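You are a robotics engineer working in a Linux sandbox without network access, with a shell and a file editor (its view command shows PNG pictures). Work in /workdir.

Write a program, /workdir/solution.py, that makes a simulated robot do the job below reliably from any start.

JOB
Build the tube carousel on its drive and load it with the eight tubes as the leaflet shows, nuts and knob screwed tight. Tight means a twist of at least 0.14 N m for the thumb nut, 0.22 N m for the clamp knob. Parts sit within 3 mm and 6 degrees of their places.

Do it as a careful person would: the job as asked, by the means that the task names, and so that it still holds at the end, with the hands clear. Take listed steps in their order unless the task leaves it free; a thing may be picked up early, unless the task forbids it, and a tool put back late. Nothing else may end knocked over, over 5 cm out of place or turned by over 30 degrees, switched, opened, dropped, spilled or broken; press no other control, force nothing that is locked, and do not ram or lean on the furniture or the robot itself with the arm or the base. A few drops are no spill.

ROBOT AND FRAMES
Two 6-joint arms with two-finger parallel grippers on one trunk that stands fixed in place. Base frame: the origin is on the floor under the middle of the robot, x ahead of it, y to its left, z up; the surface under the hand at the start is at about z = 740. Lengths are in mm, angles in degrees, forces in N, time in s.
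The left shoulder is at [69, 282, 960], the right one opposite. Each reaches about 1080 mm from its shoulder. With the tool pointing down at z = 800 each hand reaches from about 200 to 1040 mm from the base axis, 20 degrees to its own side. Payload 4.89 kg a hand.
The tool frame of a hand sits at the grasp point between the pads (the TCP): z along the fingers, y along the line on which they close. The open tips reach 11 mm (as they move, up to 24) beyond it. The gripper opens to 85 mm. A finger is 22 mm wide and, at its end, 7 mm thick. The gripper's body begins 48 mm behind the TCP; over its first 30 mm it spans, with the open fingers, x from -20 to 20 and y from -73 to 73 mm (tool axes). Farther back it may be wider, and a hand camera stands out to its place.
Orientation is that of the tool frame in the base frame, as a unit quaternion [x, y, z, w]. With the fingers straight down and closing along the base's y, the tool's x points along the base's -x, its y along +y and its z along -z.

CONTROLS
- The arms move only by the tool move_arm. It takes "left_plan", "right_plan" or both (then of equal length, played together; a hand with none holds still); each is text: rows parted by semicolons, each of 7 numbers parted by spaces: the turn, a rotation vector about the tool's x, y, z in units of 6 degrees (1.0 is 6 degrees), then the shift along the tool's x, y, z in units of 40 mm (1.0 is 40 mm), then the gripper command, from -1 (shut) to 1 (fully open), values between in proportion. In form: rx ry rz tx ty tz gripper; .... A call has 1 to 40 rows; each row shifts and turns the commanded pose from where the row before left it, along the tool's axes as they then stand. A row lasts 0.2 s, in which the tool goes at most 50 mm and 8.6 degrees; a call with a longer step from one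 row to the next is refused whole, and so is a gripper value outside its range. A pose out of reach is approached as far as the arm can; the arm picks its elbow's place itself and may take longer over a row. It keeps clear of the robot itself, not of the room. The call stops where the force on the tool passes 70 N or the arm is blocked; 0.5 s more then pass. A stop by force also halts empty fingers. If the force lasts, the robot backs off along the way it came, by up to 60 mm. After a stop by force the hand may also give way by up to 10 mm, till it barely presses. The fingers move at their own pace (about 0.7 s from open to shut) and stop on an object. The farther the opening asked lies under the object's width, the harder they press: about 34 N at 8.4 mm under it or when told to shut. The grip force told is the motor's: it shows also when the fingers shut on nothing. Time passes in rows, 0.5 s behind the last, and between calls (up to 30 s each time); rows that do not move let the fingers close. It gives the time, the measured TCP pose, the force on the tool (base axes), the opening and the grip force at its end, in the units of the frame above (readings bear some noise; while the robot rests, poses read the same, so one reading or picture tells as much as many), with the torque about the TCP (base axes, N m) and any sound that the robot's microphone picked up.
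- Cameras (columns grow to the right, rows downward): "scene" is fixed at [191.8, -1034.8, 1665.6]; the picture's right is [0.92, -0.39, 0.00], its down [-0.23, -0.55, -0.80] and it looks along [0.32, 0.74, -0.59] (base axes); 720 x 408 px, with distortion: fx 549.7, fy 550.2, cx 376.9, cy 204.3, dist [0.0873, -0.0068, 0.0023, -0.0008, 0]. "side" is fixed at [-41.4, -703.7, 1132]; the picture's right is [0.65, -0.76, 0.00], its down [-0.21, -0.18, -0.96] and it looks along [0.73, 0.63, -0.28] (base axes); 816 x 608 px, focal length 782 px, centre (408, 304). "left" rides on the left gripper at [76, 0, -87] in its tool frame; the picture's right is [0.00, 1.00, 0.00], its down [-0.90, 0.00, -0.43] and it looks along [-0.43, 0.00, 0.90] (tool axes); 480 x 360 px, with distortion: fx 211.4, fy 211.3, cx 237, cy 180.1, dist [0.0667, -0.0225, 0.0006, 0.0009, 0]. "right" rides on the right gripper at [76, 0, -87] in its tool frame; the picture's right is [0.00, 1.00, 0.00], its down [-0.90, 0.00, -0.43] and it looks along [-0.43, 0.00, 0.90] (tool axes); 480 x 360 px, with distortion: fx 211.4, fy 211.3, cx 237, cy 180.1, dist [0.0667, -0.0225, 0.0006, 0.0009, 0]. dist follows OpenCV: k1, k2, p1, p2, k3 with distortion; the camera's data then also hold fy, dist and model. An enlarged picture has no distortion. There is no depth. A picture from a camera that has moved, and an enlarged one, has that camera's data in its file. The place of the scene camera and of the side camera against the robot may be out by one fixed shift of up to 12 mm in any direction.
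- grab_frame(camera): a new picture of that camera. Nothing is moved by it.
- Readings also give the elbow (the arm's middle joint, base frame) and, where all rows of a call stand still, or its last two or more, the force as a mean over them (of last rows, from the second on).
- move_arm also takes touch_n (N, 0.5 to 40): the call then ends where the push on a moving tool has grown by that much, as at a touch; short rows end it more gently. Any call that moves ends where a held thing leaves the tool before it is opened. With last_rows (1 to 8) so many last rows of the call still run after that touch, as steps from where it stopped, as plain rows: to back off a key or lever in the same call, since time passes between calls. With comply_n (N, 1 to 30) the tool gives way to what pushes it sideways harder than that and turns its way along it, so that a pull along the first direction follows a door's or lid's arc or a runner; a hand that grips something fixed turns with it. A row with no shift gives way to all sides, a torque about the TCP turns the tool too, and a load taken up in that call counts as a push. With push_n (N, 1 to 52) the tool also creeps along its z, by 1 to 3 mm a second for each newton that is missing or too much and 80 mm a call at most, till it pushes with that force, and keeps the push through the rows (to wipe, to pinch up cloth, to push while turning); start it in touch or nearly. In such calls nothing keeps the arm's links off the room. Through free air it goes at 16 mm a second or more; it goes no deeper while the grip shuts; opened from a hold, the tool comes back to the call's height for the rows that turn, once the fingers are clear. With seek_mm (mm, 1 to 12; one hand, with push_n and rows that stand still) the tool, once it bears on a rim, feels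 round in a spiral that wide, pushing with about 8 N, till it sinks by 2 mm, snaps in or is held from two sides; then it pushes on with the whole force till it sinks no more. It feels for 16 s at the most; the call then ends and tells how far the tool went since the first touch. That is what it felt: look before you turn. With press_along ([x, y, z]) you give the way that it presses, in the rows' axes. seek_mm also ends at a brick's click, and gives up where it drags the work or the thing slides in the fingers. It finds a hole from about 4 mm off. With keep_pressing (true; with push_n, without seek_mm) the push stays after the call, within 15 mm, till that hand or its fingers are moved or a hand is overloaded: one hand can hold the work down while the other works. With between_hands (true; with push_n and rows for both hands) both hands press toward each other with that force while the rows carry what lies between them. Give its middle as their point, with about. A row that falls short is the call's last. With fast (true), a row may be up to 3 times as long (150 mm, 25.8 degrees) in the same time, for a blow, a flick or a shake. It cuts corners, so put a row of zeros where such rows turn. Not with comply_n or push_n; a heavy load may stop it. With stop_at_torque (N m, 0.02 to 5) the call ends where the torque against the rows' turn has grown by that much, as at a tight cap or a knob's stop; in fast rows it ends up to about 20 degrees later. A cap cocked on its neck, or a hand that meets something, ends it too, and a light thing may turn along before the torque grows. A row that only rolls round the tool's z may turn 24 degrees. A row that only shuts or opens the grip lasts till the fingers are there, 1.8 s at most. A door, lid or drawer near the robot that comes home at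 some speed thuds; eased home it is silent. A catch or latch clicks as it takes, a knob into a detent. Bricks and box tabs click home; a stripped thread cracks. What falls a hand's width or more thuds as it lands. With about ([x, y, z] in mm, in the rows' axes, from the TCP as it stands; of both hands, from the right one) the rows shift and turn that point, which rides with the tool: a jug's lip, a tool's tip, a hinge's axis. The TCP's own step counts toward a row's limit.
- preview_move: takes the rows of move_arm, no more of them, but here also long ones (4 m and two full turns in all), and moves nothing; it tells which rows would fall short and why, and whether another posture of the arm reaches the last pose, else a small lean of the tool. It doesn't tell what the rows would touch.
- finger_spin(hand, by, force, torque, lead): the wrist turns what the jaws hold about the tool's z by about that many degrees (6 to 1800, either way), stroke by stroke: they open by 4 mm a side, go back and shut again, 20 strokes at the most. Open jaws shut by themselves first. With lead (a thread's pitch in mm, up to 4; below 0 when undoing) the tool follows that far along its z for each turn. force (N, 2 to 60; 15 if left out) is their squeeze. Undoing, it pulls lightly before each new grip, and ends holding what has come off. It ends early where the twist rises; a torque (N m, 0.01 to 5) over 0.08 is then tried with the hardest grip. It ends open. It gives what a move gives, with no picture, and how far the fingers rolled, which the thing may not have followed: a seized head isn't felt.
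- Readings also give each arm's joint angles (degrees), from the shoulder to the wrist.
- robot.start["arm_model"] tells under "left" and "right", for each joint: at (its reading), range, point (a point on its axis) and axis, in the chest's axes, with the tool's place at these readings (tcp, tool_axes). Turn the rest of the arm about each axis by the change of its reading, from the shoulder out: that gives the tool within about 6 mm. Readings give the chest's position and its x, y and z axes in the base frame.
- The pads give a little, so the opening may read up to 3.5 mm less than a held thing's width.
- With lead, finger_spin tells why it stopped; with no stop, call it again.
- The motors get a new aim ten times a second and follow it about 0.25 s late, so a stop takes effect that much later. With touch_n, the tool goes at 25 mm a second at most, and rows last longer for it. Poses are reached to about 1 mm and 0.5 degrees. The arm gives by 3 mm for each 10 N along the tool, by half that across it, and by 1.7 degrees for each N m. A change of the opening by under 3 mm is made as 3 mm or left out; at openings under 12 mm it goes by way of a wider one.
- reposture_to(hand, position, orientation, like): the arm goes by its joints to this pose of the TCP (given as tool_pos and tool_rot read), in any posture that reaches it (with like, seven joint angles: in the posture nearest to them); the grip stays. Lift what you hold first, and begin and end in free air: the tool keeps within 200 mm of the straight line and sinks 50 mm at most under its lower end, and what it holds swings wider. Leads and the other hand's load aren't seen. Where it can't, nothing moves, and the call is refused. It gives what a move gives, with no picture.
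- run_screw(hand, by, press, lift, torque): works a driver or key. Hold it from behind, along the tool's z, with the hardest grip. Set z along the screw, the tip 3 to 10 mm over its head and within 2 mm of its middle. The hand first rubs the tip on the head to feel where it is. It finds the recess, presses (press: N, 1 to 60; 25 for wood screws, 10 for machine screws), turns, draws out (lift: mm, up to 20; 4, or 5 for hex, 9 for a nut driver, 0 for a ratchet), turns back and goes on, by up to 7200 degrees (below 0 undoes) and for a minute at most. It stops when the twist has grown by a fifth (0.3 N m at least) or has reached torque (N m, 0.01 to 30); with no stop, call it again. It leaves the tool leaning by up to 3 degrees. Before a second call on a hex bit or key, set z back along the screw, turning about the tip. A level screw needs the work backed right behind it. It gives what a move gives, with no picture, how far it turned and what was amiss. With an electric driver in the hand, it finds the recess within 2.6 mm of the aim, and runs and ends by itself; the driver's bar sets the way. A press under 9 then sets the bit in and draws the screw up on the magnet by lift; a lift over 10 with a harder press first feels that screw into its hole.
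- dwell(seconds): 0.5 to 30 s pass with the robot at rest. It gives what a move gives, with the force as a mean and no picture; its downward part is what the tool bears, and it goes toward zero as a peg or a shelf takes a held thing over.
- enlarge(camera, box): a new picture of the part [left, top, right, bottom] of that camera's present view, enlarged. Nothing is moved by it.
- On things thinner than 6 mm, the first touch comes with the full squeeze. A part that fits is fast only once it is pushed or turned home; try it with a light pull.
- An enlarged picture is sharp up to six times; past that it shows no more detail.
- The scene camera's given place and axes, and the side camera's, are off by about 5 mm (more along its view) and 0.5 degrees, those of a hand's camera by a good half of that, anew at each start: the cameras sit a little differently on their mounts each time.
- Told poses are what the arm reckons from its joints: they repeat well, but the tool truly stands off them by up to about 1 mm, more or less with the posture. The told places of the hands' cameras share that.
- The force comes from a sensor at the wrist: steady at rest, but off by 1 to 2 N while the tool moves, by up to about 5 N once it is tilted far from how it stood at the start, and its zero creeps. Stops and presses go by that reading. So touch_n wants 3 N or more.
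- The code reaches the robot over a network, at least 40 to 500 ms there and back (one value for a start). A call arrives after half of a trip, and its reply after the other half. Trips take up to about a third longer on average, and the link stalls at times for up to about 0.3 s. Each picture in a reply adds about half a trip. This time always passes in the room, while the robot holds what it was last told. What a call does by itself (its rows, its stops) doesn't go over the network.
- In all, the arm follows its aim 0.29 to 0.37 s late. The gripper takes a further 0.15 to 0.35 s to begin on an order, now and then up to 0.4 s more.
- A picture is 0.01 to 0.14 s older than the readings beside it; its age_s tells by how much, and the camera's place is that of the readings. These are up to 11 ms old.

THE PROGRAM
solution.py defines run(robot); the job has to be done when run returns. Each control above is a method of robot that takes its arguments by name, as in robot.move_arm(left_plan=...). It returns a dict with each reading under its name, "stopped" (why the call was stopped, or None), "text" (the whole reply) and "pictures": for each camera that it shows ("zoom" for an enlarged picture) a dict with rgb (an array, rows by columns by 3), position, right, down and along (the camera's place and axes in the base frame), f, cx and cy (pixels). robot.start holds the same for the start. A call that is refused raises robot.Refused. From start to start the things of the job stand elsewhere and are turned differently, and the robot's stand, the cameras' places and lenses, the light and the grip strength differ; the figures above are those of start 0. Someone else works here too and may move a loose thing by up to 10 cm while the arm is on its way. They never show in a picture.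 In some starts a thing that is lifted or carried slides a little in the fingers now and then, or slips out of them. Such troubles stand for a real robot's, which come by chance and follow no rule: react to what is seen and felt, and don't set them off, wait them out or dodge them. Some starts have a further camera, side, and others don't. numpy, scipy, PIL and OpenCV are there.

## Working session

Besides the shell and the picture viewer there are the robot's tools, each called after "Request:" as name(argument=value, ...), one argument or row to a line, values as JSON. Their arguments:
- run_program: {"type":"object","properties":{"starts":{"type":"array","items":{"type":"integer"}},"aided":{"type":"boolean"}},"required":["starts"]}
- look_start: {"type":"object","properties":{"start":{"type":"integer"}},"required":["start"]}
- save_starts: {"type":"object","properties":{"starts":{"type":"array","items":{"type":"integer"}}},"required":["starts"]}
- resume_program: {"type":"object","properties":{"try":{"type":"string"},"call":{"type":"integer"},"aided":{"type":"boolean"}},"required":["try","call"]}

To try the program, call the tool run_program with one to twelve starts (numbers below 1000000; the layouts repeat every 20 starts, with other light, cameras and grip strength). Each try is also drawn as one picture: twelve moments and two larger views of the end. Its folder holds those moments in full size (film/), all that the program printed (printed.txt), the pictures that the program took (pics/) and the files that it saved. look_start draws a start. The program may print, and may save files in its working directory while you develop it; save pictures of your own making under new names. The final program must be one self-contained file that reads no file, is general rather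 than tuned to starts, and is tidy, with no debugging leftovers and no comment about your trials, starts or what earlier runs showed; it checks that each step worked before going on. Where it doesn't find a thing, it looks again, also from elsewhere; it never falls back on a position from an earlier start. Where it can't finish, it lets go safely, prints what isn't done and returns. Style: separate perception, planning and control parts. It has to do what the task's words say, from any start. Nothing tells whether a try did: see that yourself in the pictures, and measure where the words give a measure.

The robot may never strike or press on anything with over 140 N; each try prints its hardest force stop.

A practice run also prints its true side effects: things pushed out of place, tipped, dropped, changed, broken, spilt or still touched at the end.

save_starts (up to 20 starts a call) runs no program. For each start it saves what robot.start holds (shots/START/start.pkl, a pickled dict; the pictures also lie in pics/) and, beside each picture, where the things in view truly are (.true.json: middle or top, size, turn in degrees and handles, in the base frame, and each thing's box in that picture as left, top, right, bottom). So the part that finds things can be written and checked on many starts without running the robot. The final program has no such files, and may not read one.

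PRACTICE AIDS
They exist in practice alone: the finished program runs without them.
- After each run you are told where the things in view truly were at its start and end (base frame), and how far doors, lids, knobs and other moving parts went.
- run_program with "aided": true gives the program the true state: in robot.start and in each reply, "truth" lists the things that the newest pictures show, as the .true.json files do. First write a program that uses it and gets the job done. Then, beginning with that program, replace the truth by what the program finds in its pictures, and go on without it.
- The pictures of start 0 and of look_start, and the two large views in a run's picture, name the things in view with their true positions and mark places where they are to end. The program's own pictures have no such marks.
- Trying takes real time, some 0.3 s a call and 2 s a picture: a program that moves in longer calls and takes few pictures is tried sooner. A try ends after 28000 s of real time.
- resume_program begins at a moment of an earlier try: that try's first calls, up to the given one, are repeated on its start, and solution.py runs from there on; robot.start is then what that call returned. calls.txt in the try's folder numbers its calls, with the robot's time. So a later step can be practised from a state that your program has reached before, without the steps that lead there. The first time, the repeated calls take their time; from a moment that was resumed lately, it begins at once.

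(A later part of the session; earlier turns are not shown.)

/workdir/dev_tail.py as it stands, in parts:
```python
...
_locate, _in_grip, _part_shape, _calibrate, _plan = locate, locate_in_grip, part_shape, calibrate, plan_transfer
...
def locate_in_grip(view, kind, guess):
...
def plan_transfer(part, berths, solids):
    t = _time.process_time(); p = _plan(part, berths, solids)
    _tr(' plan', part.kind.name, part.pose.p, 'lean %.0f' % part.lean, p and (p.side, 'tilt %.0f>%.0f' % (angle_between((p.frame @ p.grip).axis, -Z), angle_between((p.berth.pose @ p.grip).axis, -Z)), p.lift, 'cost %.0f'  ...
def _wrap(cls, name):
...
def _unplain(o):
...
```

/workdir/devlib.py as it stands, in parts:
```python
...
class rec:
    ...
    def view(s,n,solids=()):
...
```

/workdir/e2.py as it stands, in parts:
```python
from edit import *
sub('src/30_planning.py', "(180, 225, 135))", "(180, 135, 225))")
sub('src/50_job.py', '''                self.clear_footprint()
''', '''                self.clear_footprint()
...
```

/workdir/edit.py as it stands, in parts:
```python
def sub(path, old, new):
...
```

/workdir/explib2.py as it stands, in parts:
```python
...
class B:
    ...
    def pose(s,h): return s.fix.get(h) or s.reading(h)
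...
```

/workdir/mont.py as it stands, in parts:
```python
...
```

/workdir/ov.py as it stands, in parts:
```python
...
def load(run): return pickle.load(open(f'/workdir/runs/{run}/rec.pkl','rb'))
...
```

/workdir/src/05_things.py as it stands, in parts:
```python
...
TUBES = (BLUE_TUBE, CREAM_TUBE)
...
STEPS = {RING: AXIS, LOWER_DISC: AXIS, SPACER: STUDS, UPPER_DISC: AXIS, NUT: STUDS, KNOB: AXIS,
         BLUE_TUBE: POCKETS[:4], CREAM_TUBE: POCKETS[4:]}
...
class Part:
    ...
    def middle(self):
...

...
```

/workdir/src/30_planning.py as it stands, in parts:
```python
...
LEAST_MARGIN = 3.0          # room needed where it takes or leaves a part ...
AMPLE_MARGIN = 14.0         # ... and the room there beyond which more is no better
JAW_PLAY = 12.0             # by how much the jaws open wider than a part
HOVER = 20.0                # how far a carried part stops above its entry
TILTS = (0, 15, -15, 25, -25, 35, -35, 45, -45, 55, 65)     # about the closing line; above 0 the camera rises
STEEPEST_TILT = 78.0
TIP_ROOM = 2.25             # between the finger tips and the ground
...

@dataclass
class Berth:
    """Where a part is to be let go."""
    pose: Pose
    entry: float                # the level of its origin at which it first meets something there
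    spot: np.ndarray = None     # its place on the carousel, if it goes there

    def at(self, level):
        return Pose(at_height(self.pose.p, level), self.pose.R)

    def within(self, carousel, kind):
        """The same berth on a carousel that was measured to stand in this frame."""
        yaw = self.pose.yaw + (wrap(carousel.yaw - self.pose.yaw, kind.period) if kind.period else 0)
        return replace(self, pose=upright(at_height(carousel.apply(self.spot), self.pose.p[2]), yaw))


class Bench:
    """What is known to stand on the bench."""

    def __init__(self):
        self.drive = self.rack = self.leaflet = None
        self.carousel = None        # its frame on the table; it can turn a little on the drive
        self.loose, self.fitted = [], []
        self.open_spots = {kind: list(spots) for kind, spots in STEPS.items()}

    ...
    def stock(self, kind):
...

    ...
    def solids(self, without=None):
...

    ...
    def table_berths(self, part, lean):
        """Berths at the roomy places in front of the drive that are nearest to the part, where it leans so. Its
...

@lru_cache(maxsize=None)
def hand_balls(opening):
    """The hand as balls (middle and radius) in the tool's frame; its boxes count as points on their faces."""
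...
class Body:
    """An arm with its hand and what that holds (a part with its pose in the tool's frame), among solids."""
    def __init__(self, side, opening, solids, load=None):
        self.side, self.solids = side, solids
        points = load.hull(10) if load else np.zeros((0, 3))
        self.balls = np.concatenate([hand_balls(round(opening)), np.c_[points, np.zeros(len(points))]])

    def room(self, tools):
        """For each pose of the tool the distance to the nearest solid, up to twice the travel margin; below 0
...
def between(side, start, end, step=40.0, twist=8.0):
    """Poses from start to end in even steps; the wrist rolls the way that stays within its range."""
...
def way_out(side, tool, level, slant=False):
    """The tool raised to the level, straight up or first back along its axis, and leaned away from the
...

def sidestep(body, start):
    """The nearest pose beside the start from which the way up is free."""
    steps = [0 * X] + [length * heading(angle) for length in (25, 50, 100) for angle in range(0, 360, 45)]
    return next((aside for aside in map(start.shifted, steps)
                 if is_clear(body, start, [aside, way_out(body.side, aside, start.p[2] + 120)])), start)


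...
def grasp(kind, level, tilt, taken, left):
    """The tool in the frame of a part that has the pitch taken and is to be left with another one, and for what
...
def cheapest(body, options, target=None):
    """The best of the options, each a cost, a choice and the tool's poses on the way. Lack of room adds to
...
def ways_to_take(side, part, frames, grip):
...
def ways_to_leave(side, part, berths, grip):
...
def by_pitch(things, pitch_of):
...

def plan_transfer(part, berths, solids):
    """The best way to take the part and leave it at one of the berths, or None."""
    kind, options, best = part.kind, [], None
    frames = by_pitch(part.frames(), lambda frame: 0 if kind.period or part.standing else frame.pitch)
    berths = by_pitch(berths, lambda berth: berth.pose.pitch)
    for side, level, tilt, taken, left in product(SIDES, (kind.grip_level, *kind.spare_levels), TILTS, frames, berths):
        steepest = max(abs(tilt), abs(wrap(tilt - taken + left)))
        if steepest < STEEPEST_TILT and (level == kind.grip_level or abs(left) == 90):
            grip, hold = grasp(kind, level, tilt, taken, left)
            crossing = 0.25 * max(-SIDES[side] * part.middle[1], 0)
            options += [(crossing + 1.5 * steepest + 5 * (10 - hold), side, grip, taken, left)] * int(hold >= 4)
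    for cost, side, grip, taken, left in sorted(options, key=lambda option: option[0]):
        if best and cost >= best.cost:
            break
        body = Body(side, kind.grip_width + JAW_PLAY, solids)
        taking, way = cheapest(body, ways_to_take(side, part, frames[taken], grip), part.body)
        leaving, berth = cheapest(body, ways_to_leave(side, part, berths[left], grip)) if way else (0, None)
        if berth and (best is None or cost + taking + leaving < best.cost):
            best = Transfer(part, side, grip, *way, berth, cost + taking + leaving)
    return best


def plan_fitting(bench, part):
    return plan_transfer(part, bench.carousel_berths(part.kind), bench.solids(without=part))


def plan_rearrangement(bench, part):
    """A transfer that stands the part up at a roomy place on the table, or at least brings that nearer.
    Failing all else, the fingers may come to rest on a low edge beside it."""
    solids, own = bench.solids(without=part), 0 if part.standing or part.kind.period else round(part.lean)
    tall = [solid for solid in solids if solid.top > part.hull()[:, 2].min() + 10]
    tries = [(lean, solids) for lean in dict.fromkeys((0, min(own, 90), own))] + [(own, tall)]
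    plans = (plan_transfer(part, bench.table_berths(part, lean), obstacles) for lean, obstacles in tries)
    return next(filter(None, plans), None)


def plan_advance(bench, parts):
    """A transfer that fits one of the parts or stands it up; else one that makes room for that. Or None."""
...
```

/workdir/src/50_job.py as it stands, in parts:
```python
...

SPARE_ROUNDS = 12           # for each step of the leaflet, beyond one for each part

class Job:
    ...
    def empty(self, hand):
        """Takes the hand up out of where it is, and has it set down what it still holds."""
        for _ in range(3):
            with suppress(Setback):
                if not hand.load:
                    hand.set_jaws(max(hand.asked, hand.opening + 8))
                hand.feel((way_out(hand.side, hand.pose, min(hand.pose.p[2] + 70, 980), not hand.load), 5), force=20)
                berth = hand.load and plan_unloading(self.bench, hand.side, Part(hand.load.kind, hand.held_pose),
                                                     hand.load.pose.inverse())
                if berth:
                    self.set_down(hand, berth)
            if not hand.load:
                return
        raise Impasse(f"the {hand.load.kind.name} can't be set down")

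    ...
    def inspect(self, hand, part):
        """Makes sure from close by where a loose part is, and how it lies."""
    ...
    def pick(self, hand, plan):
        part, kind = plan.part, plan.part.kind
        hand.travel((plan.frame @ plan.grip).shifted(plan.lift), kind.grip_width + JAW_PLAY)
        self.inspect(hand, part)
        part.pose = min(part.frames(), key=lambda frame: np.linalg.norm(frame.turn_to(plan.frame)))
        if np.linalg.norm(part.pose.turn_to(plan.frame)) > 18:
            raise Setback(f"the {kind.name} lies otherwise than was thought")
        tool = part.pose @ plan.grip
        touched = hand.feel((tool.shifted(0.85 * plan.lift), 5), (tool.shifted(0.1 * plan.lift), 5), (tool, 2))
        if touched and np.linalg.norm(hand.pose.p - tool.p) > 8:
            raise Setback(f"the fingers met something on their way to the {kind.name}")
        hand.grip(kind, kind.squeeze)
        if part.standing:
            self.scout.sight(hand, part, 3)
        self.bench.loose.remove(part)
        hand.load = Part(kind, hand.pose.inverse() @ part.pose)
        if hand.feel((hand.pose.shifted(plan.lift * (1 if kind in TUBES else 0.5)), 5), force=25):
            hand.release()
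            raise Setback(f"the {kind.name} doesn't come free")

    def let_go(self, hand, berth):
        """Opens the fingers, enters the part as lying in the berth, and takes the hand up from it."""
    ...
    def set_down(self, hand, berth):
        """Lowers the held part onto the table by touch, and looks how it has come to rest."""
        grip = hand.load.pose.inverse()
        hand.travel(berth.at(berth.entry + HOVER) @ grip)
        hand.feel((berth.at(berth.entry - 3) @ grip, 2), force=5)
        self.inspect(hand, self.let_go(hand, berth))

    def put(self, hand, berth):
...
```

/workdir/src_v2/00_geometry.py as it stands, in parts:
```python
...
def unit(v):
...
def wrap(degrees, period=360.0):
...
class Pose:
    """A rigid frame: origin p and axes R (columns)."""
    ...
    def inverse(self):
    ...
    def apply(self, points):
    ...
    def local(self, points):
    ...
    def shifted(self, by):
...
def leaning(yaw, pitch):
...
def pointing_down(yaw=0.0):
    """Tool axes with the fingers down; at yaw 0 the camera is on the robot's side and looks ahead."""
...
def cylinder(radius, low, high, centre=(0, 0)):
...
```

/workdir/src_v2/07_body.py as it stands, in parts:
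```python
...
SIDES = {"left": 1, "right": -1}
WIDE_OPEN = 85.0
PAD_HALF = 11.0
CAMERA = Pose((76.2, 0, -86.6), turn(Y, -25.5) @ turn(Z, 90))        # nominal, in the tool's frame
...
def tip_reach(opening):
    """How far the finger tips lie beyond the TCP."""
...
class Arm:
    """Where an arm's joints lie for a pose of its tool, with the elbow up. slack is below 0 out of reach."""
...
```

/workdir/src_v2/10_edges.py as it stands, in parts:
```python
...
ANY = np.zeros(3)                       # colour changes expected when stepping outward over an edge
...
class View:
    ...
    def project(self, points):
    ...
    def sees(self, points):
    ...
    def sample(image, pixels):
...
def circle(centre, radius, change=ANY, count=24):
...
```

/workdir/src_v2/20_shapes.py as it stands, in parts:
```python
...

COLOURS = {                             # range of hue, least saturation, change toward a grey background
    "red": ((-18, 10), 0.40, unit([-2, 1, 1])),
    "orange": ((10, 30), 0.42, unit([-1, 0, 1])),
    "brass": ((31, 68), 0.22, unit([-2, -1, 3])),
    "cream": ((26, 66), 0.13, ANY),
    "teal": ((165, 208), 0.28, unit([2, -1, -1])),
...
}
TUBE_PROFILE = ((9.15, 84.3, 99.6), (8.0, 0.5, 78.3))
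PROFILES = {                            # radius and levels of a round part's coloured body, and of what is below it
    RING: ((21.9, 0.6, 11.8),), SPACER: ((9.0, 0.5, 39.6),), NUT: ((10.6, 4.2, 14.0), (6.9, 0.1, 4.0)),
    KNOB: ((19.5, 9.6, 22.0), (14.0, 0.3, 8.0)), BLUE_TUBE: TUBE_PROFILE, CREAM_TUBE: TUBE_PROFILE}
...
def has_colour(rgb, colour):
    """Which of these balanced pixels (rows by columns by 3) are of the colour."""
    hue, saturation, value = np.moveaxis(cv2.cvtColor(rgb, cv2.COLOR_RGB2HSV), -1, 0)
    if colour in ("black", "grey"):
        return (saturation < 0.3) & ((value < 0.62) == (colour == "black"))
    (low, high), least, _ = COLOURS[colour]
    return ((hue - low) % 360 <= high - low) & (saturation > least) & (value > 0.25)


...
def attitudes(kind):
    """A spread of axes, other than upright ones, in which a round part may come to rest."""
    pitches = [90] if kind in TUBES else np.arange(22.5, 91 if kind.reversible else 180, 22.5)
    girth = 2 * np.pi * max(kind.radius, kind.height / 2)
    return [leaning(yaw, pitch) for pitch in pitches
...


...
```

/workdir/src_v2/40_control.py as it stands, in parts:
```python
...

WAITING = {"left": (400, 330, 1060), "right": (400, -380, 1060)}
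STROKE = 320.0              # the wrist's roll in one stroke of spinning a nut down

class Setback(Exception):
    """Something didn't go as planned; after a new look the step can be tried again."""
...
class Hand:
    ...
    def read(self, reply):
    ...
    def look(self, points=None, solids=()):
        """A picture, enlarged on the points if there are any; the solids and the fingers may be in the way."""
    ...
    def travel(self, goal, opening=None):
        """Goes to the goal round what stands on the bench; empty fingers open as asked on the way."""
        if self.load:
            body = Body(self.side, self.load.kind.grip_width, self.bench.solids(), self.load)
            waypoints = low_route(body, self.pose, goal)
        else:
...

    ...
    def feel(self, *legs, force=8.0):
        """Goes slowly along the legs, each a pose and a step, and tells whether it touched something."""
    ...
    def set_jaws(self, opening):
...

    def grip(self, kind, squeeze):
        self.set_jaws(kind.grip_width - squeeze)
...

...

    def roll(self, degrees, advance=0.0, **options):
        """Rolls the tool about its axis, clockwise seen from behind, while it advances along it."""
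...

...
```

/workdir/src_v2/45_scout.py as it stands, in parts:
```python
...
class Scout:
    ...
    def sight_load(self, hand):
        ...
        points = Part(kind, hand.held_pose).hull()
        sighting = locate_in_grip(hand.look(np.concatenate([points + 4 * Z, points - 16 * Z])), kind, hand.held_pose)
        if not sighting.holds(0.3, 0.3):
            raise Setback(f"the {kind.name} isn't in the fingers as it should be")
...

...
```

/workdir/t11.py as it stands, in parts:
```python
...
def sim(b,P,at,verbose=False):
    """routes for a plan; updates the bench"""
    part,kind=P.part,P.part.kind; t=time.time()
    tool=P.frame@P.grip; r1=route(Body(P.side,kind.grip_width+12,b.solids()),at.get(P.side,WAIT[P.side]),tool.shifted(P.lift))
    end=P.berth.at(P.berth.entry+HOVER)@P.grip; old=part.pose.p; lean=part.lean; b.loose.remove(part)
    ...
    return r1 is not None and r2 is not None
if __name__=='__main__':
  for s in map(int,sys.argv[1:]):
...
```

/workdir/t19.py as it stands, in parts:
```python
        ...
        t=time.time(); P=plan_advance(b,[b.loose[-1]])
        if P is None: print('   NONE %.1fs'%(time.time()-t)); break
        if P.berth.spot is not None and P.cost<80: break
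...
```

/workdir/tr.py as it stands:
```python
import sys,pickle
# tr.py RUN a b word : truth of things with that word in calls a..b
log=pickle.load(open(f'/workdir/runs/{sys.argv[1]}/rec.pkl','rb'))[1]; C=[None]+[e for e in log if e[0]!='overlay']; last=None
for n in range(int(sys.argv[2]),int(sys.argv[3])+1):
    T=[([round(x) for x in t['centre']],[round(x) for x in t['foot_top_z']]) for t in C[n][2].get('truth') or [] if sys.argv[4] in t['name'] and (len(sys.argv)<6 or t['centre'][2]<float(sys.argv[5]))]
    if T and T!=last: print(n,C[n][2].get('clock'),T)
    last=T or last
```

View /workdir/view/a.png

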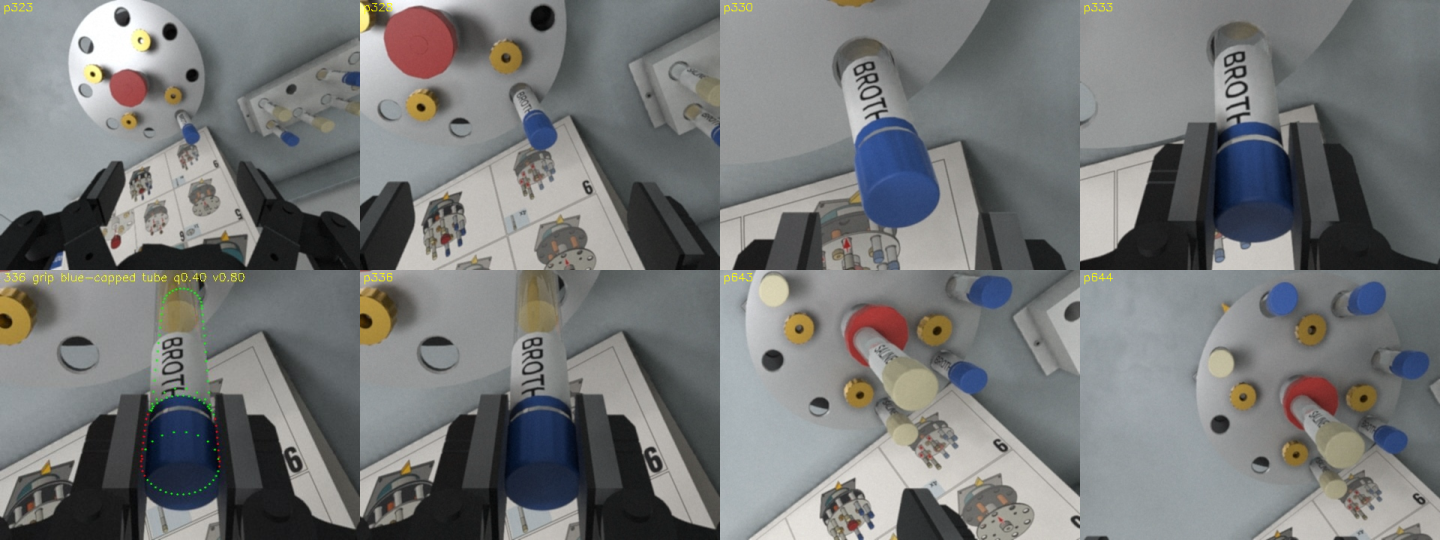

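```bash
cd /workdir && cat > f.sh <<'E'
#!/bin/bash
awk -v a=$2 -v b=$3 '$1>=a && $1<=b' runs/$1/trace.txt | sed -E 's/ +/ /g; s/-capped//; s/array//g; s/stopped in row ([0-9]+).*changed by/stop \1/; s/\{.touch_n.: ([0-9.]+)\}/T\1/' | grep -v "SCAN\|EMPTY\|SEARCH\|ADVANCE" | cut -c1-${4:-150}
E
chmod +x f.sh; ./f.sh 018_start5 483 496; python3 tr.py 018_start5 483 500 blue 800 | cut -c1-100;  ./f.sh 018_start6 274 286; python3 ov.py 018_start5 a 4 0.75 p493 018_start6 275 p283 018_start9 p393
```

```text
483 918 leaning blue tube [554.09 149.14 749.2 ] lean 90 az -90 q0.87 v1.00 col 0.92
483 918 locate blue tube [553.62 182.37 740. ] moved [ 0.13 -10.82] yaw 0.00 q0.29 v0.74 col 0.20
483 918 leaning blue tube [554.09 149.14 749.2 ] lean 90 az -90 q0.87 v1.00 col 0.92
483 918 plan blue tube [554.84 241.14 749.2 ] lean 90 ('left', 'tilt 15>75', ([ 0., 0., 45.]), 'cost 170', ([553.36, 190.24, 740. ]), 'lean -0') 0.6s
483 918 PICK 
484 922 move l 4 [554.3, 149.1, 813.1] q6 -68.7 tilt 15 F [-0.2, -0.8, -0.6] w 29.9 0.1 
485 922 leaning blue tube [553.95 148.57 749.2 ] lean 90 az -90 q0.72 v1.00 col 0.83
485 922 locate blue tube [553.95 180.49 740. ] moved [-0.24 5.99] yaw 0.00 q0.23 v1.00 col 0.25
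485 922 leaning blue tube [553.94 148.58 749.2 ] lean 90 az -90 q0.73 v1.00 col 0.83
486 926 move l 12 T8.0 [553.8, 148.1, 767.7] q6 -68.6 tilt 15 F [-0.4, -0.4, 0.0] w 29.9 0.1 
487 928 move l 1 [553.7, 148.1, 767.7] q6 -68.2 tilt 15 F [-0.2, -0.3, -0.3] w 18.0 24.1 
488 930 move l 10 T25 [553.6, 148.9, 812.6] q6 -68.3 tilt 15 F [-0.5, -0.7, -0.7] w 18.0 24.3 
488 930 SET_DOWN [553.36 190.24 740. ]
489 935 move l 19 [566.8, 202.7, 851.8] q6 -168.5 tilt 75 F [0.2, -2.1, 0.4] w 18.0 24.1 
490 938 move l 12 T5 [566.7, 202.4, 831.6] q6 -168.6 tilt 75 F [-0.1, -1.5, 2.0] w 18.0 24.0 ["stop 12 as much as was asked; the commanded pose now li
491 940 move l 1 [566.7, 202.4, 831.6] q6 -168.6 tilt 75 F [-0.2, -1.5, 1.1] w 29.9 0.2 
492 941 move l 4 [566.6, 202.8, 876.5] q6 -168.6 tilt 75 F [0.5, -2.1, 0.1] w 29.9 0.0 
493 941 locate blue tube [554.43 190.63 740. ] moved [1.07 0.4 ] yaw -135.00 q0.35 v0.84 col 1.00
493 941 SETBACK the blue tube isn't where it was thought to be
493 941 REGROUP
494 943 move l 1 [566.6, 202.8, 876.4] q6 -168.6 tilt 75 F [0.6, -2.1, 0.1] w 38.1 0.0 
495 948 move l 40 T20 [626.4, 258.4, 909.0] q6 -170.1 tilt 75 F [0.8, -1.5, 1.0] w 38.1 0.1 ['the left forearm leant on something, up to 74 N', 'harde
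495 948 SETBACK the left hand has no clear way to [626. 259. 909.]
496 954 move l 29 [626.8, 260.0, 1078.1] q6 2.5 tilt 0 F [-0.4, -0.4, -0.6] w 85.2 0.0 ['the left forearm leant on something, up to 33 N', 'hardest pr
483 None [([554, 190, 749], [735, 762]), ([803, 300, 794], [744, 844])]
487 927.6 [([554, 190, 749], [735, 763]), ([803, 300, 794], [744, 844])]
488 930.4 [([554, 191, 794], [780, 807]), ([803, 300, 794], [744, 844])]
489 935.2 [([803, 300, 794], [744, 844])]
490 938.3 [([553, 189, 790], [740, 840]), ([803, 300, 794], [744, 844])]
274 550 move r 23 [546.4, -120.5, 818.6] q6 115.7 tilt 25 F [0.1, -2.2, 1.6] w 51.2 0.0 
275 550 leaning clamp knob [553.72 -96.79 760.5 ] lean 41 az 63 q0.56 v0.90 col 1.00
275 550 locate clamp knob [553.71 -96.96 740. ] moved [0.3 0.04] yaw 0.00 q0.53 v0.85 col 1.00
275 550 locate clamp knob [553.4 -98.8 762. ] moved [ 0.08 -1.41] yaw 180.00 q0.30 v1.00 col 1.00
275 550 leaning clamp knob [553.65 -96.93 760.47] lean 40 az 52 q0.56 v0.90 col 1.00
276 556 move r 14 T8.0 [551.2, -100.7, 774.8] q6 132.1 tilt 22 F [0.0, -1.3, 1.2] w 51.2 0.1 
277 557 move r 1 [551.1, -100.8, 774.9] q6 132.1 tilt 22 F [-0.2, -1.1, 1.2] w 41.2 41.4 
278 559 move r 5 T25 [548.1, -110.1, 796.8] q6 131.1 tilt 22 F [0.6, -1.8, 0.7] w 41.2 41.6 
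278 559 SET_DOWN [ 533.64 -170.52 740.25]
279 568 move r 35 [546.2, -173.3, 783.2] q6 9.6 tilt 63 F [-2.3, 0.8, -0.2] w 41.2 41.6 
280 570 move r 12 T5 [546.4, -172.3, 769.2] q6 9.4 tilt 63 F [-2.4, 1.3, 1.6] w 41.2 41.8 ["stop 10 as much as was asked; the commanded pose now lies 
281 572 move r 1 [546.4, -172.3, 769.2] q6 9.4 tilt 63 F [-2.4, 1.4, 0.1] w 51.6 0.1 
282 573 move r 4 [546.5, -172.3, 814.1] q6 9.4 tilt 63 F [-2.7, 0.7, -0.7] w 51.6 0.1 
283 573 locate clamp knob [ 536.44 -168.52 740.25] moved [2.8 2. ] yaw -15.00 q0.00 v1.00 col 0.25
283 573 locate clamp knob [ 521.56 -164. 740. ] moved [-12. 6.5] yaw 0.00 q0.00 v0.90 col 0.46
283 573 locate clamp knob [ 521.27 -163.42 762. ] moved [-9.81 6.45] yaw 180.00 q0.16 v1.00 col 0.42
283 573 leaning clamp knob [ 541.37 -170.81 761.18] lean 110 az -5 q0.30 v1.00 col 0.00
283 573 SETBACK the clamp knob isn't where it was thought to be
283 573 REGROUP
284 576 move r 1 [546.5, -172.3, 814.0] q6 9.4 tilt 63 F [-2.5, 0.8, -0.5] w 59.6 0.1 
285 584 move r 31 T20 [677.6, -207.4, 882.5] q6 7.9 tilt 58 F [-2.3, 0.9, 0.1] w 59.6 0.1 
285 584 SETBACK the right hand has no clear way to [ 678. -209. 882.]
286 587 move r 12 [677.5, -207.8, 1081.1] q6 6.9 tilt 0 F [-0.9, 0.3, 0.0] w 85.2 0.1 
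```

View /workdir/view/a.png

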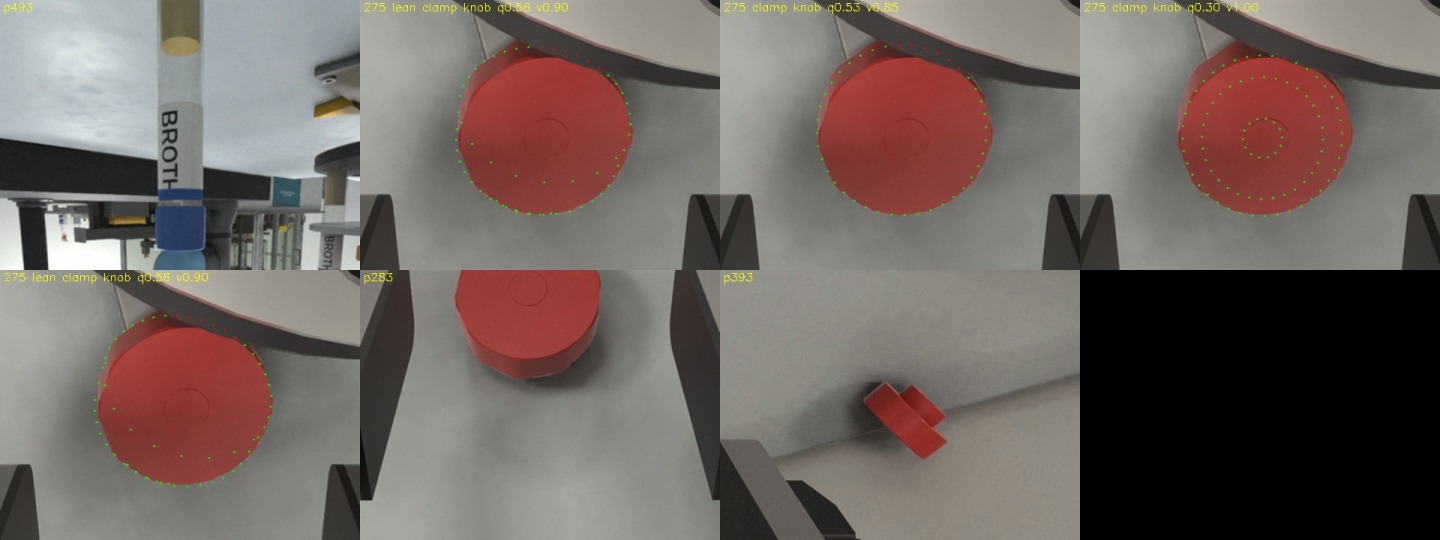

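```bash
cd /workdir && grep -c "leant" runs/01[478]*/trace.txt; grep -h -o "\['.*" runs/01[478]*/trace.txt | sed -E 's/[0-9.-]+/N/g' | cut -c1-110 | sort | uniq -c | sort -rn | head -20; cat >> devlib.py <<'E'
exec(open('/workdir/dev_tail.py').read().split("def _plain")[1].split("def _state")[0].join(["def _plain",""]))
def state_at(run,n):
    log=pickle.load(open(f'/workdir/runs/{run}/rec.pkl','rb'))[1]
    S=[e for e in log if e[0]=='overlay' and e[1][1].startswith('state') and e[1][0]<=n][-1]
    b=Bench()
    for k,v in S[2]['bench'].items(): setattr(b,k,_unplain(v))
    b.open_spots={k:_unplain(S[2]['open'][k.name]) for k in STEPS}; b.S=S[2]; b.n=S[1]
    return b
def tool_at(R,n,side):
    r=R.C[n][2]; return Pose(r[side+'_tool_pos'],Rotation.from_quat(r[side+'_tool_rot']).as_matrix())
E
cat > t21.py <<'E'
exec(open('devlib.py').read())
R=rec('018_start5'); b=state_at('018_start5',495)
print(R.C[495][2]['text'][-400:]); print(R.C[496][2]['text'][-300:])
for n in (492,495):
    t=tool_at(R,n,'left'); a=Arm('left',t); print(n,R.C[n][2]['left_elbow'],a.elbow,a.slack,Body('left',38,b.solids()).room([t]),R.C[n][2]['left_joint angles']); print(a.balls.round())
E
python3 t21.py
```

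```text
runs/014_start0/trace.txt:0
runs/014_start1/trace.txt:0
runs/014_start7/trace.txt:0
runs/014_start8/trace.txt:0
runs/017_start0/trace.txt:0
runs/017_start1/trace.txt:0
runs/017_start2/trace.txt:0
runs/017_start3/trace.txt:0
runs/018_start4/trace.txt:0
runs/018_start5/trace.txt:2
runs/018_start6/trace.txt:0
runs/018_start9/trace.txt:0
    140 ['hardest press of base, trunk or arm so far: N N', 'stops so far: N']
     35 ['fingers rolled: N', 'strokes: N', 'stopped: the twist at the wrist rose to the torque asked for']
     18 ['heard: thud']
      8 ['the left tool went since the first touch: [N, N, N]', 'stopped in row N (left hand): it sank and bears again
      7 ['the right tool went since the first touch: [N, N, N]', 'stopped in row N (right hand): it sank and bears aga
      3 ['the left tool went since the first touch: [N, N, N]']
      2 ['the left forearm leant on something, up to N N', 'hardest press of base, trunk or arm so far: N N', 'stops s
      2 ['stopped in row N (right hand): the held thing left the tool; the commanded pose is now the measured one']
      2 ['stopped in row N (left hand): the held thing left the tool; the commanded pose is now the measured one']
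      2 ['left hand out of reach, approached as far as the arm can: row N (row N: the arm would meet the other arm; sh
      2 ['heard: thud', 'stopped in row N (right hand): the held thing left the tool; the commanded pose is now the me
      2 ['hardest press of base, trunk or arm so far: N N', 'stops so far: N', "stopped in row N (left hand): the forc
      1 ['heard: thud, thud']
      1 ['heard: thud', 'stopped in row N (left hand): the held thing left the tool; the commanded pose is now the mea
      1 ['heard: thud', 'hardest press of base, trunk or arm so far: N N', 'stops so far: N']
      1 ['hardest press of base, trunk or arm so far: N N', 'stops so far: N', "stopped in row N (right hand): the for
urn about the tool's z of: [0.0, -340.0]
the left forearm leant on something, up to 74 N
chest position: [-0.6, -0.9, 960.0]
chest axes: [[1.0, -0.0001, 0.0006], [0.0001, 1.0, 0.0011], [-0.0006, -0.0011, 1.0]]
hardest press of base, trunk or arm so far: 65 N
stops so far: 1
stopped in row 21 (left hand): the arm was blocked (forearm on something outside); the commanded pose is now the measured one
[-104.1, -365.1, 1348.0]
left joints allow a turn about the tool's z of: [170.0, -170.0]
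the left forearm leant on something, up to 33 N
chest position: [0.0, -0.1, 960.2]
chest axes: [[1.0, 0.0, 0.0], [0.0, 1.0, 0.0], [0.0, 0.0, 1.0]]
hardest press of base, trunk or arm so far: 65 N
stops so far: 1
492 [364.0, 450.1, 1256.0] [ 363.48  453.44 1255.63] 1.3546389628882594 [35.76] [-7.0, 45.9, 0.0, 78.5, 53.3, 53.8, -168.6]
[[ 732.  367.  940.   62.]
 [ 700.  363. 1034.   62.]
 [ 693.  427. 1034.   55.]
 [ 685.  490. 1034.   62.]
 [ 363.  453. 1256.   70.]
 [ 639.  484. 1066.   45.]
 [ 593.  479. 1097.   45.]
 [ 547.  474. 1129.   45.]
 [ 501.  469. 1161.   45.]
 [ 455.  464. 1192.   45.]
 [ 409.  459. 1224.   45.]]
495 [388.9, 475.0, 1223.9] [ 386.67  477.5  1225.71] 0.02603512019391019 [-14.89] [-10.6, 51.6, 0.0, 62.2, 41.7, 57.8, -170.1]
[[ 794.  421.  973.   62.]
 [ 763.  416. 1068.   62.]
 [ 751.  478. 1068.   55.]
 [ 740.  540. 1068.   62.]
 [ 387.  478. 1226.   70.]
 [ 689.  531. 1090.   45.]
 [ 639.  522. 1113.   45.]
 [ 588.  513. 1135.   45.]
 [ 538.  504. 1158.   45.]
 [ 488.  495. 1181.   45.]
 [ 437.  486. 1203.   45.]]
```

```bash
cd /workdir && grep -H -B2 "out of reach" runs/01[478]*/trace.txt | sed -E 's/ +/ /g' | cut -c1-330; grep -H "the force on the tool\|hardest" runs/01[478]*/trace.txt | grep -v "changed" | cut -d: -f1 | uniq -c; for s in 4 5 9; do grep -A14 STRAIGHTEN runs/018_start$s/trace.txt | sed -E 's/ +/ /g' | cut -c1-140| head -12; done
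```

```text
runs/018_start4/trace.txt-805 1395 move r 11 [400.2, -380.8, 1058.8] q6 -16.7 tilt 0 F [0.2, 0.0, -0.2] w 85.3 0.0 
runs/018_start4/trace.txt-805 1395 PICK 
runs/018_start4/trace.txt:806 1400 move l 31 [496.2, -149.6, 897.6] q6 -54.9 tilt 47 F [0.1, -0.1, 0.1] w 30.4 0.0 ['left hand out of reach, approached as far as the arm can: row 21 (row 21: the arm would meet the other arm; short by 15.0 mm and 4.0 degrees)']
--
runs/018_start4/trace.txt-807 1400 EMPTY 
runs/018_start4/trace.txt-808 1403 move l 1 [496.2, -149.4, 897.8] q6 -55.0 tilt 47 F [0.0, 0.0, 0.0] w 38.4 0.0 
runs/018_start4/trace.txt:809 1404 move l 21 {'touch_n': 20} [494.2, -151.8, 900.5] q6 -54.7 tilt 47 F [-0.1, 0.4, -0.5] w 38.4 0.1 ['left hand out of reach, approached as far as the arm can: row 2 (row 2: the arm would meet the other arm; short by 5.0 mm and 0.0 degrees)']
    143 runs/018_start5/trace.txt
268 507 STRAIGHTEN_CAROUSEL 
269 510 move r 8 [614.2, -11.1, 910.4] q6 25.9 tilt 0 F [0.3, 0.7, 0.1] w 44.3 0.0 
270 510 locate upper disc [614.29 -8.8 836. ] moved [0.03 0.88] yaw -0.77 q0.62 v0.79 col 1.00
271 514 move r 12 {'touch_n': 8.0} [613.7, -9.5, 864.1] q6 26.2 tilt 0 F [0.3, 0.3, 0.1] w 44.3 0.2 
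272 515 move r 1 [613.7, -9.6, 864.2] q6 26.2 tilt 0 F [0.3, 0.2, -0.1] w 31.9 33.2 
273 516 move r 1 {'stop_at_torque': 0.5} [613.7, -9.7, 864.2] q6 25.3 tilt 0 F [-0.1, 0.1, 0.2] w 31.9 34.1 
274 518 move r 1 [613.7, -9.7, 864.2] q6 25.3 tilt 0 F [-0.1, 0.2, -0.2] w 44.3 0.1 
275 519 move r 4 [613.4, -9.8, 909.6] q6 25.3 tilt 0 F [0.4, 0.1, -1.1] w 44.3 0.1 
276 519 locate upper disc [614.14 -8.58 836. ] moved [-0.15 0.21] yaw -0.03 q0.65 v0.79 col 1.00
276 519 ADVANCE clamp knob
276 519 SEARCH 
276 519 plan clamp knob [ 427.63 -337.59 740. ] lean 0 ('right', 'tilt 0>0', array([ 0., 0., 45.]), 'cost 21', array([614.14, -8.58, 865.5 ]
296 519 STRAIGHTEN_CAROUSEL 
296 519 ADVANCE clamp knob
296 519 SEARCH 
296 519 plan clamp knob [ 695.02 -248.88 740. ] lean 0 ('right', 'tilt 0>0', array([ 0., 0., 45.]), 'cost 14', array([613.02, -9.97, 865.5 ]
296 519 PICK 
297 523 move r 14 [695.5, -249.1, 811.3] q6 3.4 tilt 0 F [1.1, 0.5, 0.8] w 51.7 0.0 
298 523 locate clamp knob [ 695.02 -248.94 740. ] moved [-0. -0.06] yaw 0.00 q0.80 v1.00 col 1.00
298 523 locate clamp knob [ 695.02 -248.94 740. ] moved [-0. -0.06] yaw 0.00 q0.80 v1.00 col 1.00
298 523 locate clamp knob [ 700.61 -250.73 762. ] moved [ 1.41 -1.95] yaw 180.00 q0.18 v1.00 col 1.00
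299 527 move r 12 {'touch_n': 8.0} [696.7, -249.0, 767.9] q6 3.4 tilt 0 F [1.5, 0.7, 0.8] w 51.7 0.0 
300 528 move r 1 [696.7, -249.0, 768.1] q6 3.4 tilt 0 F [1.3, 0.5, 1.3] w 38.8 40.3 
301 528 locate clamp knob [ 695.17 -248.25 740. ] moved [0.15 0.69] yaw 0.00 q0.69 v0.85 col 1.00
339 687 STRAIGHTEN_CAROUSEL 
339 687 ADVANCE clamp knob
339 687 SEARCH 
339 687 plan clamp knob [ 337.17 -264.11 740. ] lean 0 ('right', 'tilt 15>15', array([ 0., 0., 45.]), 'cost 43', array([613.06, -10.33, 865.
339 687 PICK 
340 692 move r 15 [339.7, -262.5, 812.9] q6 3.8 tilt 15 F [0.6, -0.1, 0.3] w 51.7 0.1 
341 692 locate clamp knob [ 337.02 -264.03 740. ] moved [-0.14 0.08] yaw 0.00 q0.88 v1.00 col 1.00
341 692 locate clamp knob [ 337.03 -264.03 740. ] moved [-0.14 0.09] yaw 0.00 q0.88 v1.00 col 1.00
341 692 locate clamp knob [ 341.13 -263.15 762. ] moved [1.58 0.99] yaw 180.00 q0.18 v1.00 col 1.00
342 696 move r 12 {'touch_n': 8.0} [341.2, -263.1, 766.9] q6 3.7 tilt 15 F [0.6, 0.4, -0.2] w 51.7 0.1 
343 697 move r 1 [341.0, -263.0, 767.0] q6 4.0 tilt 15 F [0.3, 0.6, 0.3] w 39.6 32.7 
344 697 locate clamp knob [ 337.28 -263.83 740. ] moved [0.25 0.19] yaw 0.00 q0.87 v0.92 col 1.00
```

```bash
cd /workdir && cat > t22.py <<'E'
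exec(open('devlib.py').read())
import re
for run in sys.argv[1:]:
    R=rec(run); out={}
    for l in open(f'runs/{run}/trace.txt'):
        m=re.match(r'(\d+) \d+ +locate (thumb nut|cream-capped tube) \[([^\]]*)\].* q([\d.]+) v([\d.]+) col ([\d.]+)',l)
        if m and float(m[4])>0.55 and float(m[6])>.7:
            kind={k.name:k for k in STEPS}[m[2]]; v=R.view(int(m[1])); pose=Pose(np.array(m[3].split(),float))
            if pose.p[2] not in (740,744,840,846): continue
            radius,low,high=PROFILES[kind][0]
            pts=pose.apply(np.concatenate([circle(z*Z,.72*radius,count=12).points for z in (low+2,high-1)]))
            c=v.sample(v.smooth,v.project(pts))[v.sees(pts)]; h=cv2.cvtColor(c[None],cv2.COLOR_RGB2HSV)[0]
            out.setdefault(kind.colour,[]).append(np.percentile(h[:,1],[25,50,75]))
    print(run,{k:(len(v),np.min(v,0).round(2).tolist(),np.max(v,0).round(2).tolist()) for k,v in out.items()})
E
python3 t22.py 017_start1 017_start2 017_start3 018_start4 018_start5 018_start6 018_start9 | sed -E 's/([0-9]\.[0-9]{2})[0-9]+/\1/g'
```

```text
017_start1 {'brass': (25, [0.47, 0.49, 0.51], [0.7, 0.72, 0.73]), 'cream': (8, [0.24, 0.25, 0.25], [0.26, 0.27, 0.27])}
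017_start2 {'brass': (20, [0.65, 0.66, 0.66], [0.7, 0.71, 0.72]), 'cream': (8, [0.24, 0.25, 0.26], [0.26, 0.26, 0.27])}
017_start3 {'brass': (20, [0.58, 0.58, 0.59], [0.7, 0.71, 0.75]), 'cream': (8, [0.26, 0.26, 0.27], [0.28, 0.29, 0.31])}
018_start4 {'brass': (17, [0.63, 0.64, 0.64], [0.72, 0.82, 0.85]), 'cream': (17, [0.23, 0.24, 0.24], [0.26, 0.27, 0.28])}
018_start5 {'brass': (22, [0.09, 0.5, 0.57], [0.71, 0.73, 0.76]), 'cream': (14, [0.22, 0.22, 0.23], [0.26, 0.26, 0.28])}
018_start6 {'brass': (17, [0.47, 0.48, 0.52], [0.69, 0.71, 0.72]), 'cream': (13, [0.22, 0.23, 0.23], [0.26, 0.26, 0.27])}
018_start9 {'brass': (29, [0.64, 0.64, 0.65], [0.71, 0.72, 0.73]), 'cream': (17, [0.22, 0.23, 0.24], [0.26, 0.27, 0.28])}
```

```bash
cd /workdir && cat > e3.py <<'E'
from edit import *
between('src/20_shapes.py', 'COLOURS = {', 'TUBE_PROFILE =', '''COLOURS = {                             # ranges of hue and of saturation, change toward a grey background
    "red": ((-18, 10), (0.40, 1), unit([-2, 1, 1])),
    "orange": ((10, 30), (0.42, 1), unit([-1, 0, 1])),
    "brass": ((31, 68), (0.22, 1), unit([-2, -1, 3])),
    "cream": ((26, 66), (0.13, 0.42), ANY),
    "teal": ((165, 208), (0.28, 1), unit([2, -1, -1])),
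    "blue": ((208, 242), (0.32, 1), unit([2, 1, -3])),
}
''')
sub('src/20_shapes.py', '''    (low, high), least, _ = COLOURS[colour]
    return ((hue - low) % 360 <= high - low) & (saturation > least) & (value > 0.25)''',
'''    (low, high), (least, most), _ = COLOURS[colour]
    return ((hue - low) % 360 <= high - low) & (least < saturation) & (saturation <= most) & (value > 0.25)''')
sub('src/20_shapes.py', "pitches = [90] if kind in TUBES else", "pitches = (90, 72, 108, 54) if kind in TUBES else")
sub('src/45_scout.py', '''        sighting = locate_in_grip(hand.look(np.concatenate([points + 4 * Z, points - 16 * Z])), kind, hand.held_pose)
''', '''        swung = 0.2 * kind.height * hand.pose.R[:, 0]
        view = hand.look(np.concatenate([points + 4 * Z, points - 16 * Z + swung]))
        sighting = locate_in_grip(view, kind, hand.held_pose)
''')
# the idle arm
sub('src/40_control.py', 'WAITING = {"left": (400, 330, 1060), "right": (400, -380, 1060)}\n', '')
sub('src/07_body.py', 'WIDE_OPEN = 85.0\n', 'WAITING = {"left": (400, 330, 1060), "right": (400, -380, 1060)}     # where an idle hand stays\nWIDE_OPEN = 85.0\n')
sub('src/30_planning.py', '''        self.side, self.solids = side, solids
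''', '''        idle_arm = [cylinder(95, place[2] - 10, 1500, place) for other, place in WAITING.items() if other != side]
        self.side, self.solids = side, solids + idle_arm
''')
sub('src/30_planning.py', "JAW_PLAY = 12.0             # by how much the jaws open wider than a part\n",
 "JAW_PLAY = 12.0             # by how much the jaws open wider than a part ...\nLEAST_PLAY = 5.0            # ... and where it is hemmed in\n")
sub('src/30_planning.py', 'def sidestep(body, start):', '''def retreat(body, start):
    """The pose, a little way up or back, by which an empty hand best gets out from among things."""
    length = np.clip(980 - start.p[2], 0, 70)
    goals = [start.shifted(length * unit(way)) for way in (-start.axis, Z - start.axis, Z)]
    return max(goals, key=lambda goal: np.minimum(body.room(between(body.side, start, goal, 10)), LEAST_MARGIN).sum())


def sidestep(body, start):''')
between('src/30_planning.py', '@dataclass\nclass Transfer:', '@lru_cache(maxsize=None)\ndef grasp(', '''@dataclass
class Hold:
    """A way to hold a part."""
    grip: Pose              # the tool in the part's frame ...
    frames: list            # ... when that is taken to be one of these
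    widths: tuple           # the least and the most at which the jaws may stop on it
    berths: list            # where it can be left from that hold
    cost: float


@dataclass
class Transfer:
    """How one hand moves a part to a berth."""
    part: Part
    side: str
    hold: Hold
    opening: float
    frame: Pose             # the one of the hold's frames that is used
    lift: np.ndarray        # the way from the part to where the hand waits and looks
    berth: Berth
    cost: float


''')
between('src/30_planning.py', 'def plan_transfer(part, berths, solids):', 'def plan_fitting', '''def firm_holds(part, berths):
    """The holds in which the pads close squarely on the part's sides."""
    kind = part.kind
    frames = by_pitch(part.frames(), lambda frame: 0 if kind.period or part.standing else frame.pitch)
    berths = by_pitch(berths, lambda berth: berth.pose.pitch)
    for level, tilt, taken, left in product((kind.grip_level, *kind.spare_levels), TILTS, frames, berths):
        steepest = max(abs(tilt), abs(wrap(tilt - taken + left)))
        if steepest < STEEPEST_TILT and (level == kind.grip_level or abs(left) == 90):
            grip, length = grasp(kind, level, tilt, taken, left)
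            if length >= 4:
                yield Hold(grip, frames[taken], (kind.grip_width,) * 2, berths[left], 1.5 * steepest + 5 * (10 - length))


def rough_holds(part, berths):
    """The holds in which the pads close on a small part from any side, so that it has to turn to suit them."""
    kind, frame, hull = part.kind, part.frames()[0], part.hull()
    narrowest = min(kind.grip_width, kind.height)
    berths = [berth for berth in berths if abs(wrap(berth.pose.pitch - frame.pitch)) < 15]
    tip = tip_reach(narrowest)
    for yaw, tilt in product(range(0, 360, 10), TILTS) if kind.height < 50 and not kind.period else ():
        tool = Pose(part.body, leaning(yaw, tilt) @ pointing_down())
        across = tool.local(hull)[:, 1]
        tool = tool @ Pose((0, (across.min() + across.max()) / 2, 7 - tip))
        tips = tool.apply([(-PAD_HALF, 0, tip), (PAD_HALF, 0, tip)])
        tool = tool.shifted(max(hull[:, 2].min() + TIP_ROOM - tips[:, 2].min(), 0) * Z)
        yield Hold(frame.inverse() @ tool, [frame], (narrowest, np.ptp(across)), berths,
                   60 + 1.5 * abs(tilt) + np.ptp(across))


def plan_transfer(part, berths, solids, hemmed_in=False):
    """The best way to take the part and leave it at one of the berths, or None."""
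    holds = [*firm_holds(part, berths), *(rough_holds(part, berths) if hemmed_in else ())]
    options = [(hold.cost + 0.25 * max(-sign * part.middle[1], 0), side, hold)
               for side, sign in SIDES.items() for hold in holds]
    best = None
    for cost, side, hold in sorted(options, key=lambda option: option[0]):
        if best and cost >= best.cost:
            break
        opening = hold.widths[1] + (LEAST_PLAY if hemmed_in else JAW_PLAY)
        body = Body(side, opening, solids)
        taking, way = cheapest(body, ways_to_take(side, part, hold.frames, hold.grip), part.body)
        leaving, berth = cheapest(body, ways_to_leave(side, part, hold.berths, hold.grip)) if way else (0, None)
        if berth and (best is None or cost + taking + leaving < best.cost):
            best = Transfer(part, side, hold, opening, *way, berth, cost + taking + leaving)
    return best


''')
sub('src/30_planning.py', '''    tries = [(lean, solids) for lean in dict.fromkeys((0, min(own, 90), own))] + [(own, tall)]
    plans = (plan_transfer(part, bench.table_berths(part, lean), obstacles) for lean, obstacles in tries)
''', '''    tries = [(lean, solids, False) for lean in dict.fromkeys((0, min(own, 90), own))]
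    tries += [(own, solids, True), (own, tall, True)]
    plans = (plan_transfer(part, bench.table_berths(part, lean), *conditions) for lean, *conditions in tries)
''')
sub('src/40_control.py', "body = Body(self.side, self.load.kind.grip_width, self.bench.solids(), self.load)", "body = Body(self.side, self.gripped, self.bench.solids(), self.load)")
between('src/40_control.py', "    def grip(self, kind, squeeze):", "    def roll(self", '''    def grip(self, kind, squeeze, widths=None):
        least, most = widths or (kind.grip_width,) * 2
        self.set_jaws(least - squeeze)
        self.gripped = self.opening
        if not least - 4.5 < self.opening < most + 2.5:
            raise Setback(f"the fingers closed to {self.opening} mm, not on the {kind.name}")

    def release(self):
        self.load = None
        self.set_jaws(self.gripped + JAW_PLAY)

    def back_off(self):
        """Goes a little way out from among things, by feel; with a load, straight up."""
        if self.load:
            goal = self.pose.shifted(np.clip(980 - self.pose.p[2], 0, 70) * Z)
        else:
            self.set_jaws(max(self.asked, self.opening + 6))
            goal = retreat(Body(self.side, self.asked, self.bench.solids()), self.pose)
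        self.feel((goal, 5), force=20)

''')
sub('src/50_job.py', '''                if not hand.load:
                    hand.set_jaws(max(hand.asked, hand.opening + 8))
                hand.feel((way_out(hand.side, hand.pose, min(hand.pose.p[2] + 70, 980), not hand.load), 5), force=20)
''', '''                hand.back_off()
''')
sub('src/50_job.py', "hand.travel((plan.frame @ plan.grip).shifted(plan.lift), kind.grip_width + JAW_PLAY)", "hand.travel((plan.frame @ plan.hold.grip).shifted(plan.lift), plan.opening)")
sub('src/50_job.py', "tool = part.pose @ plan.grip", "tool = part.pose @ plan.hold.grip")
sub('src/50_job.py', "hand.grip(kind, kind.squeeze)", "hand.grip(kind, kind.squeeze, plan.hold.widths)")
sub('src/50_job.py', '''        self.inspect(hand, self.let_go(hand, berth))
''', '''        part = self.let_go(hand, berth)
        hand.travel(Pose(part.body + 130 * Z, pointing_down()), WIDE_OPEN)
        self.inspect(hand, part)
''')
sub('src/50_job.py', "SPARE_ROUNDS = 12 ", "SPARE_ROUNDS = 20 ")
sub('dev_tail.py', "def plan_transfer(part, berths, solids):\n    t = _time.process_time(); p = _plan(part, berths, solids)", "def plan_transfer(part, berths, solids, *a):\n    t = _time.process_time(); p = _plan(part, berths, solids, *a)")
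t=open('dev_tail.py').read().replace('p.grip','p.hold.grip').replace("'cost %.0f' % p.cost,","'cost %.0f' % p.cost, a, np.array(p.hold.widths),"); open('dev_tail.py','w').write(t)
t=open('t11.py').read().replace('P.grip','P.hold.grip').replace("kind.grip_width+12","P.opening"); open('t11.py','w').write(t)
E
PYTHONPATH=. python3 e3.py && cat > t23.py <<'E'
import sys; argv=sys.argv[1:]; sys.argv=sys.argv[:1]+['a','b']
exec(open('t11.py').read().replace("__name__=='__main__'","0"))
for a in argv:
    run,n=a.split(':'); b=state_at(run,int(n)); kind=b.due; print(a,b.n,kind.name,[(p.pose.p.round(),round(p.lean)) for p in b.stock(kind)]); at={}; n0=len(b.open_spots[kind])
    for _ in range(4):
        if len(b.open_spots[kind])<n0: break
        t=time.time(); P=plan_advance(b,b.stock(kind)[::-1][:1])
        if P is None: print('   NONE %.1fs'%(time.time()-t)); break
        print('   %.1fs'%(time.time()-t),np.round(P.hold.widths),end=''); sim(b,P,at,True)
E
python3 t23.py 018_start4:194 018_start9:393
```

```text
018_start4:194 (194, 'state advance') spacer [(array([799.,  81., 740.]), 0)]
   NONE 24.7s
018_start9:393 (393, 'state advance') clamp knob [(array([415., 560., 760.]), 90)]
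   2.3s [22. 36.]   clamp knob [415. 560.] lean 90>90 table left tilt 35>35 roll 65>-44 cost 187 [ 0.  0. 45.] [[(426, 558, 796), (528, 333, 794)]] 0.1s
   0.1s [40. 40.]   clamp knob [535. 341.] lean 90>-0 table left tilt 45>45 roll -68>11 cost 72 [ 0.  0. 45.] [[(535, 315, 792), (525, 328, 786)]] 0.2s
   0.1s [40. 40.]   clamp knob [535. 330.] lean 0>-0  left tilt 0>0 roll -5>12 cost 19 [ 0.  0. 45.] [[(535, 330, 790), (535, 330, 790), (563, 209, 790), (563, 209, 910), (613, -10, 919), (613, -10, 919)]] 0.8s
```

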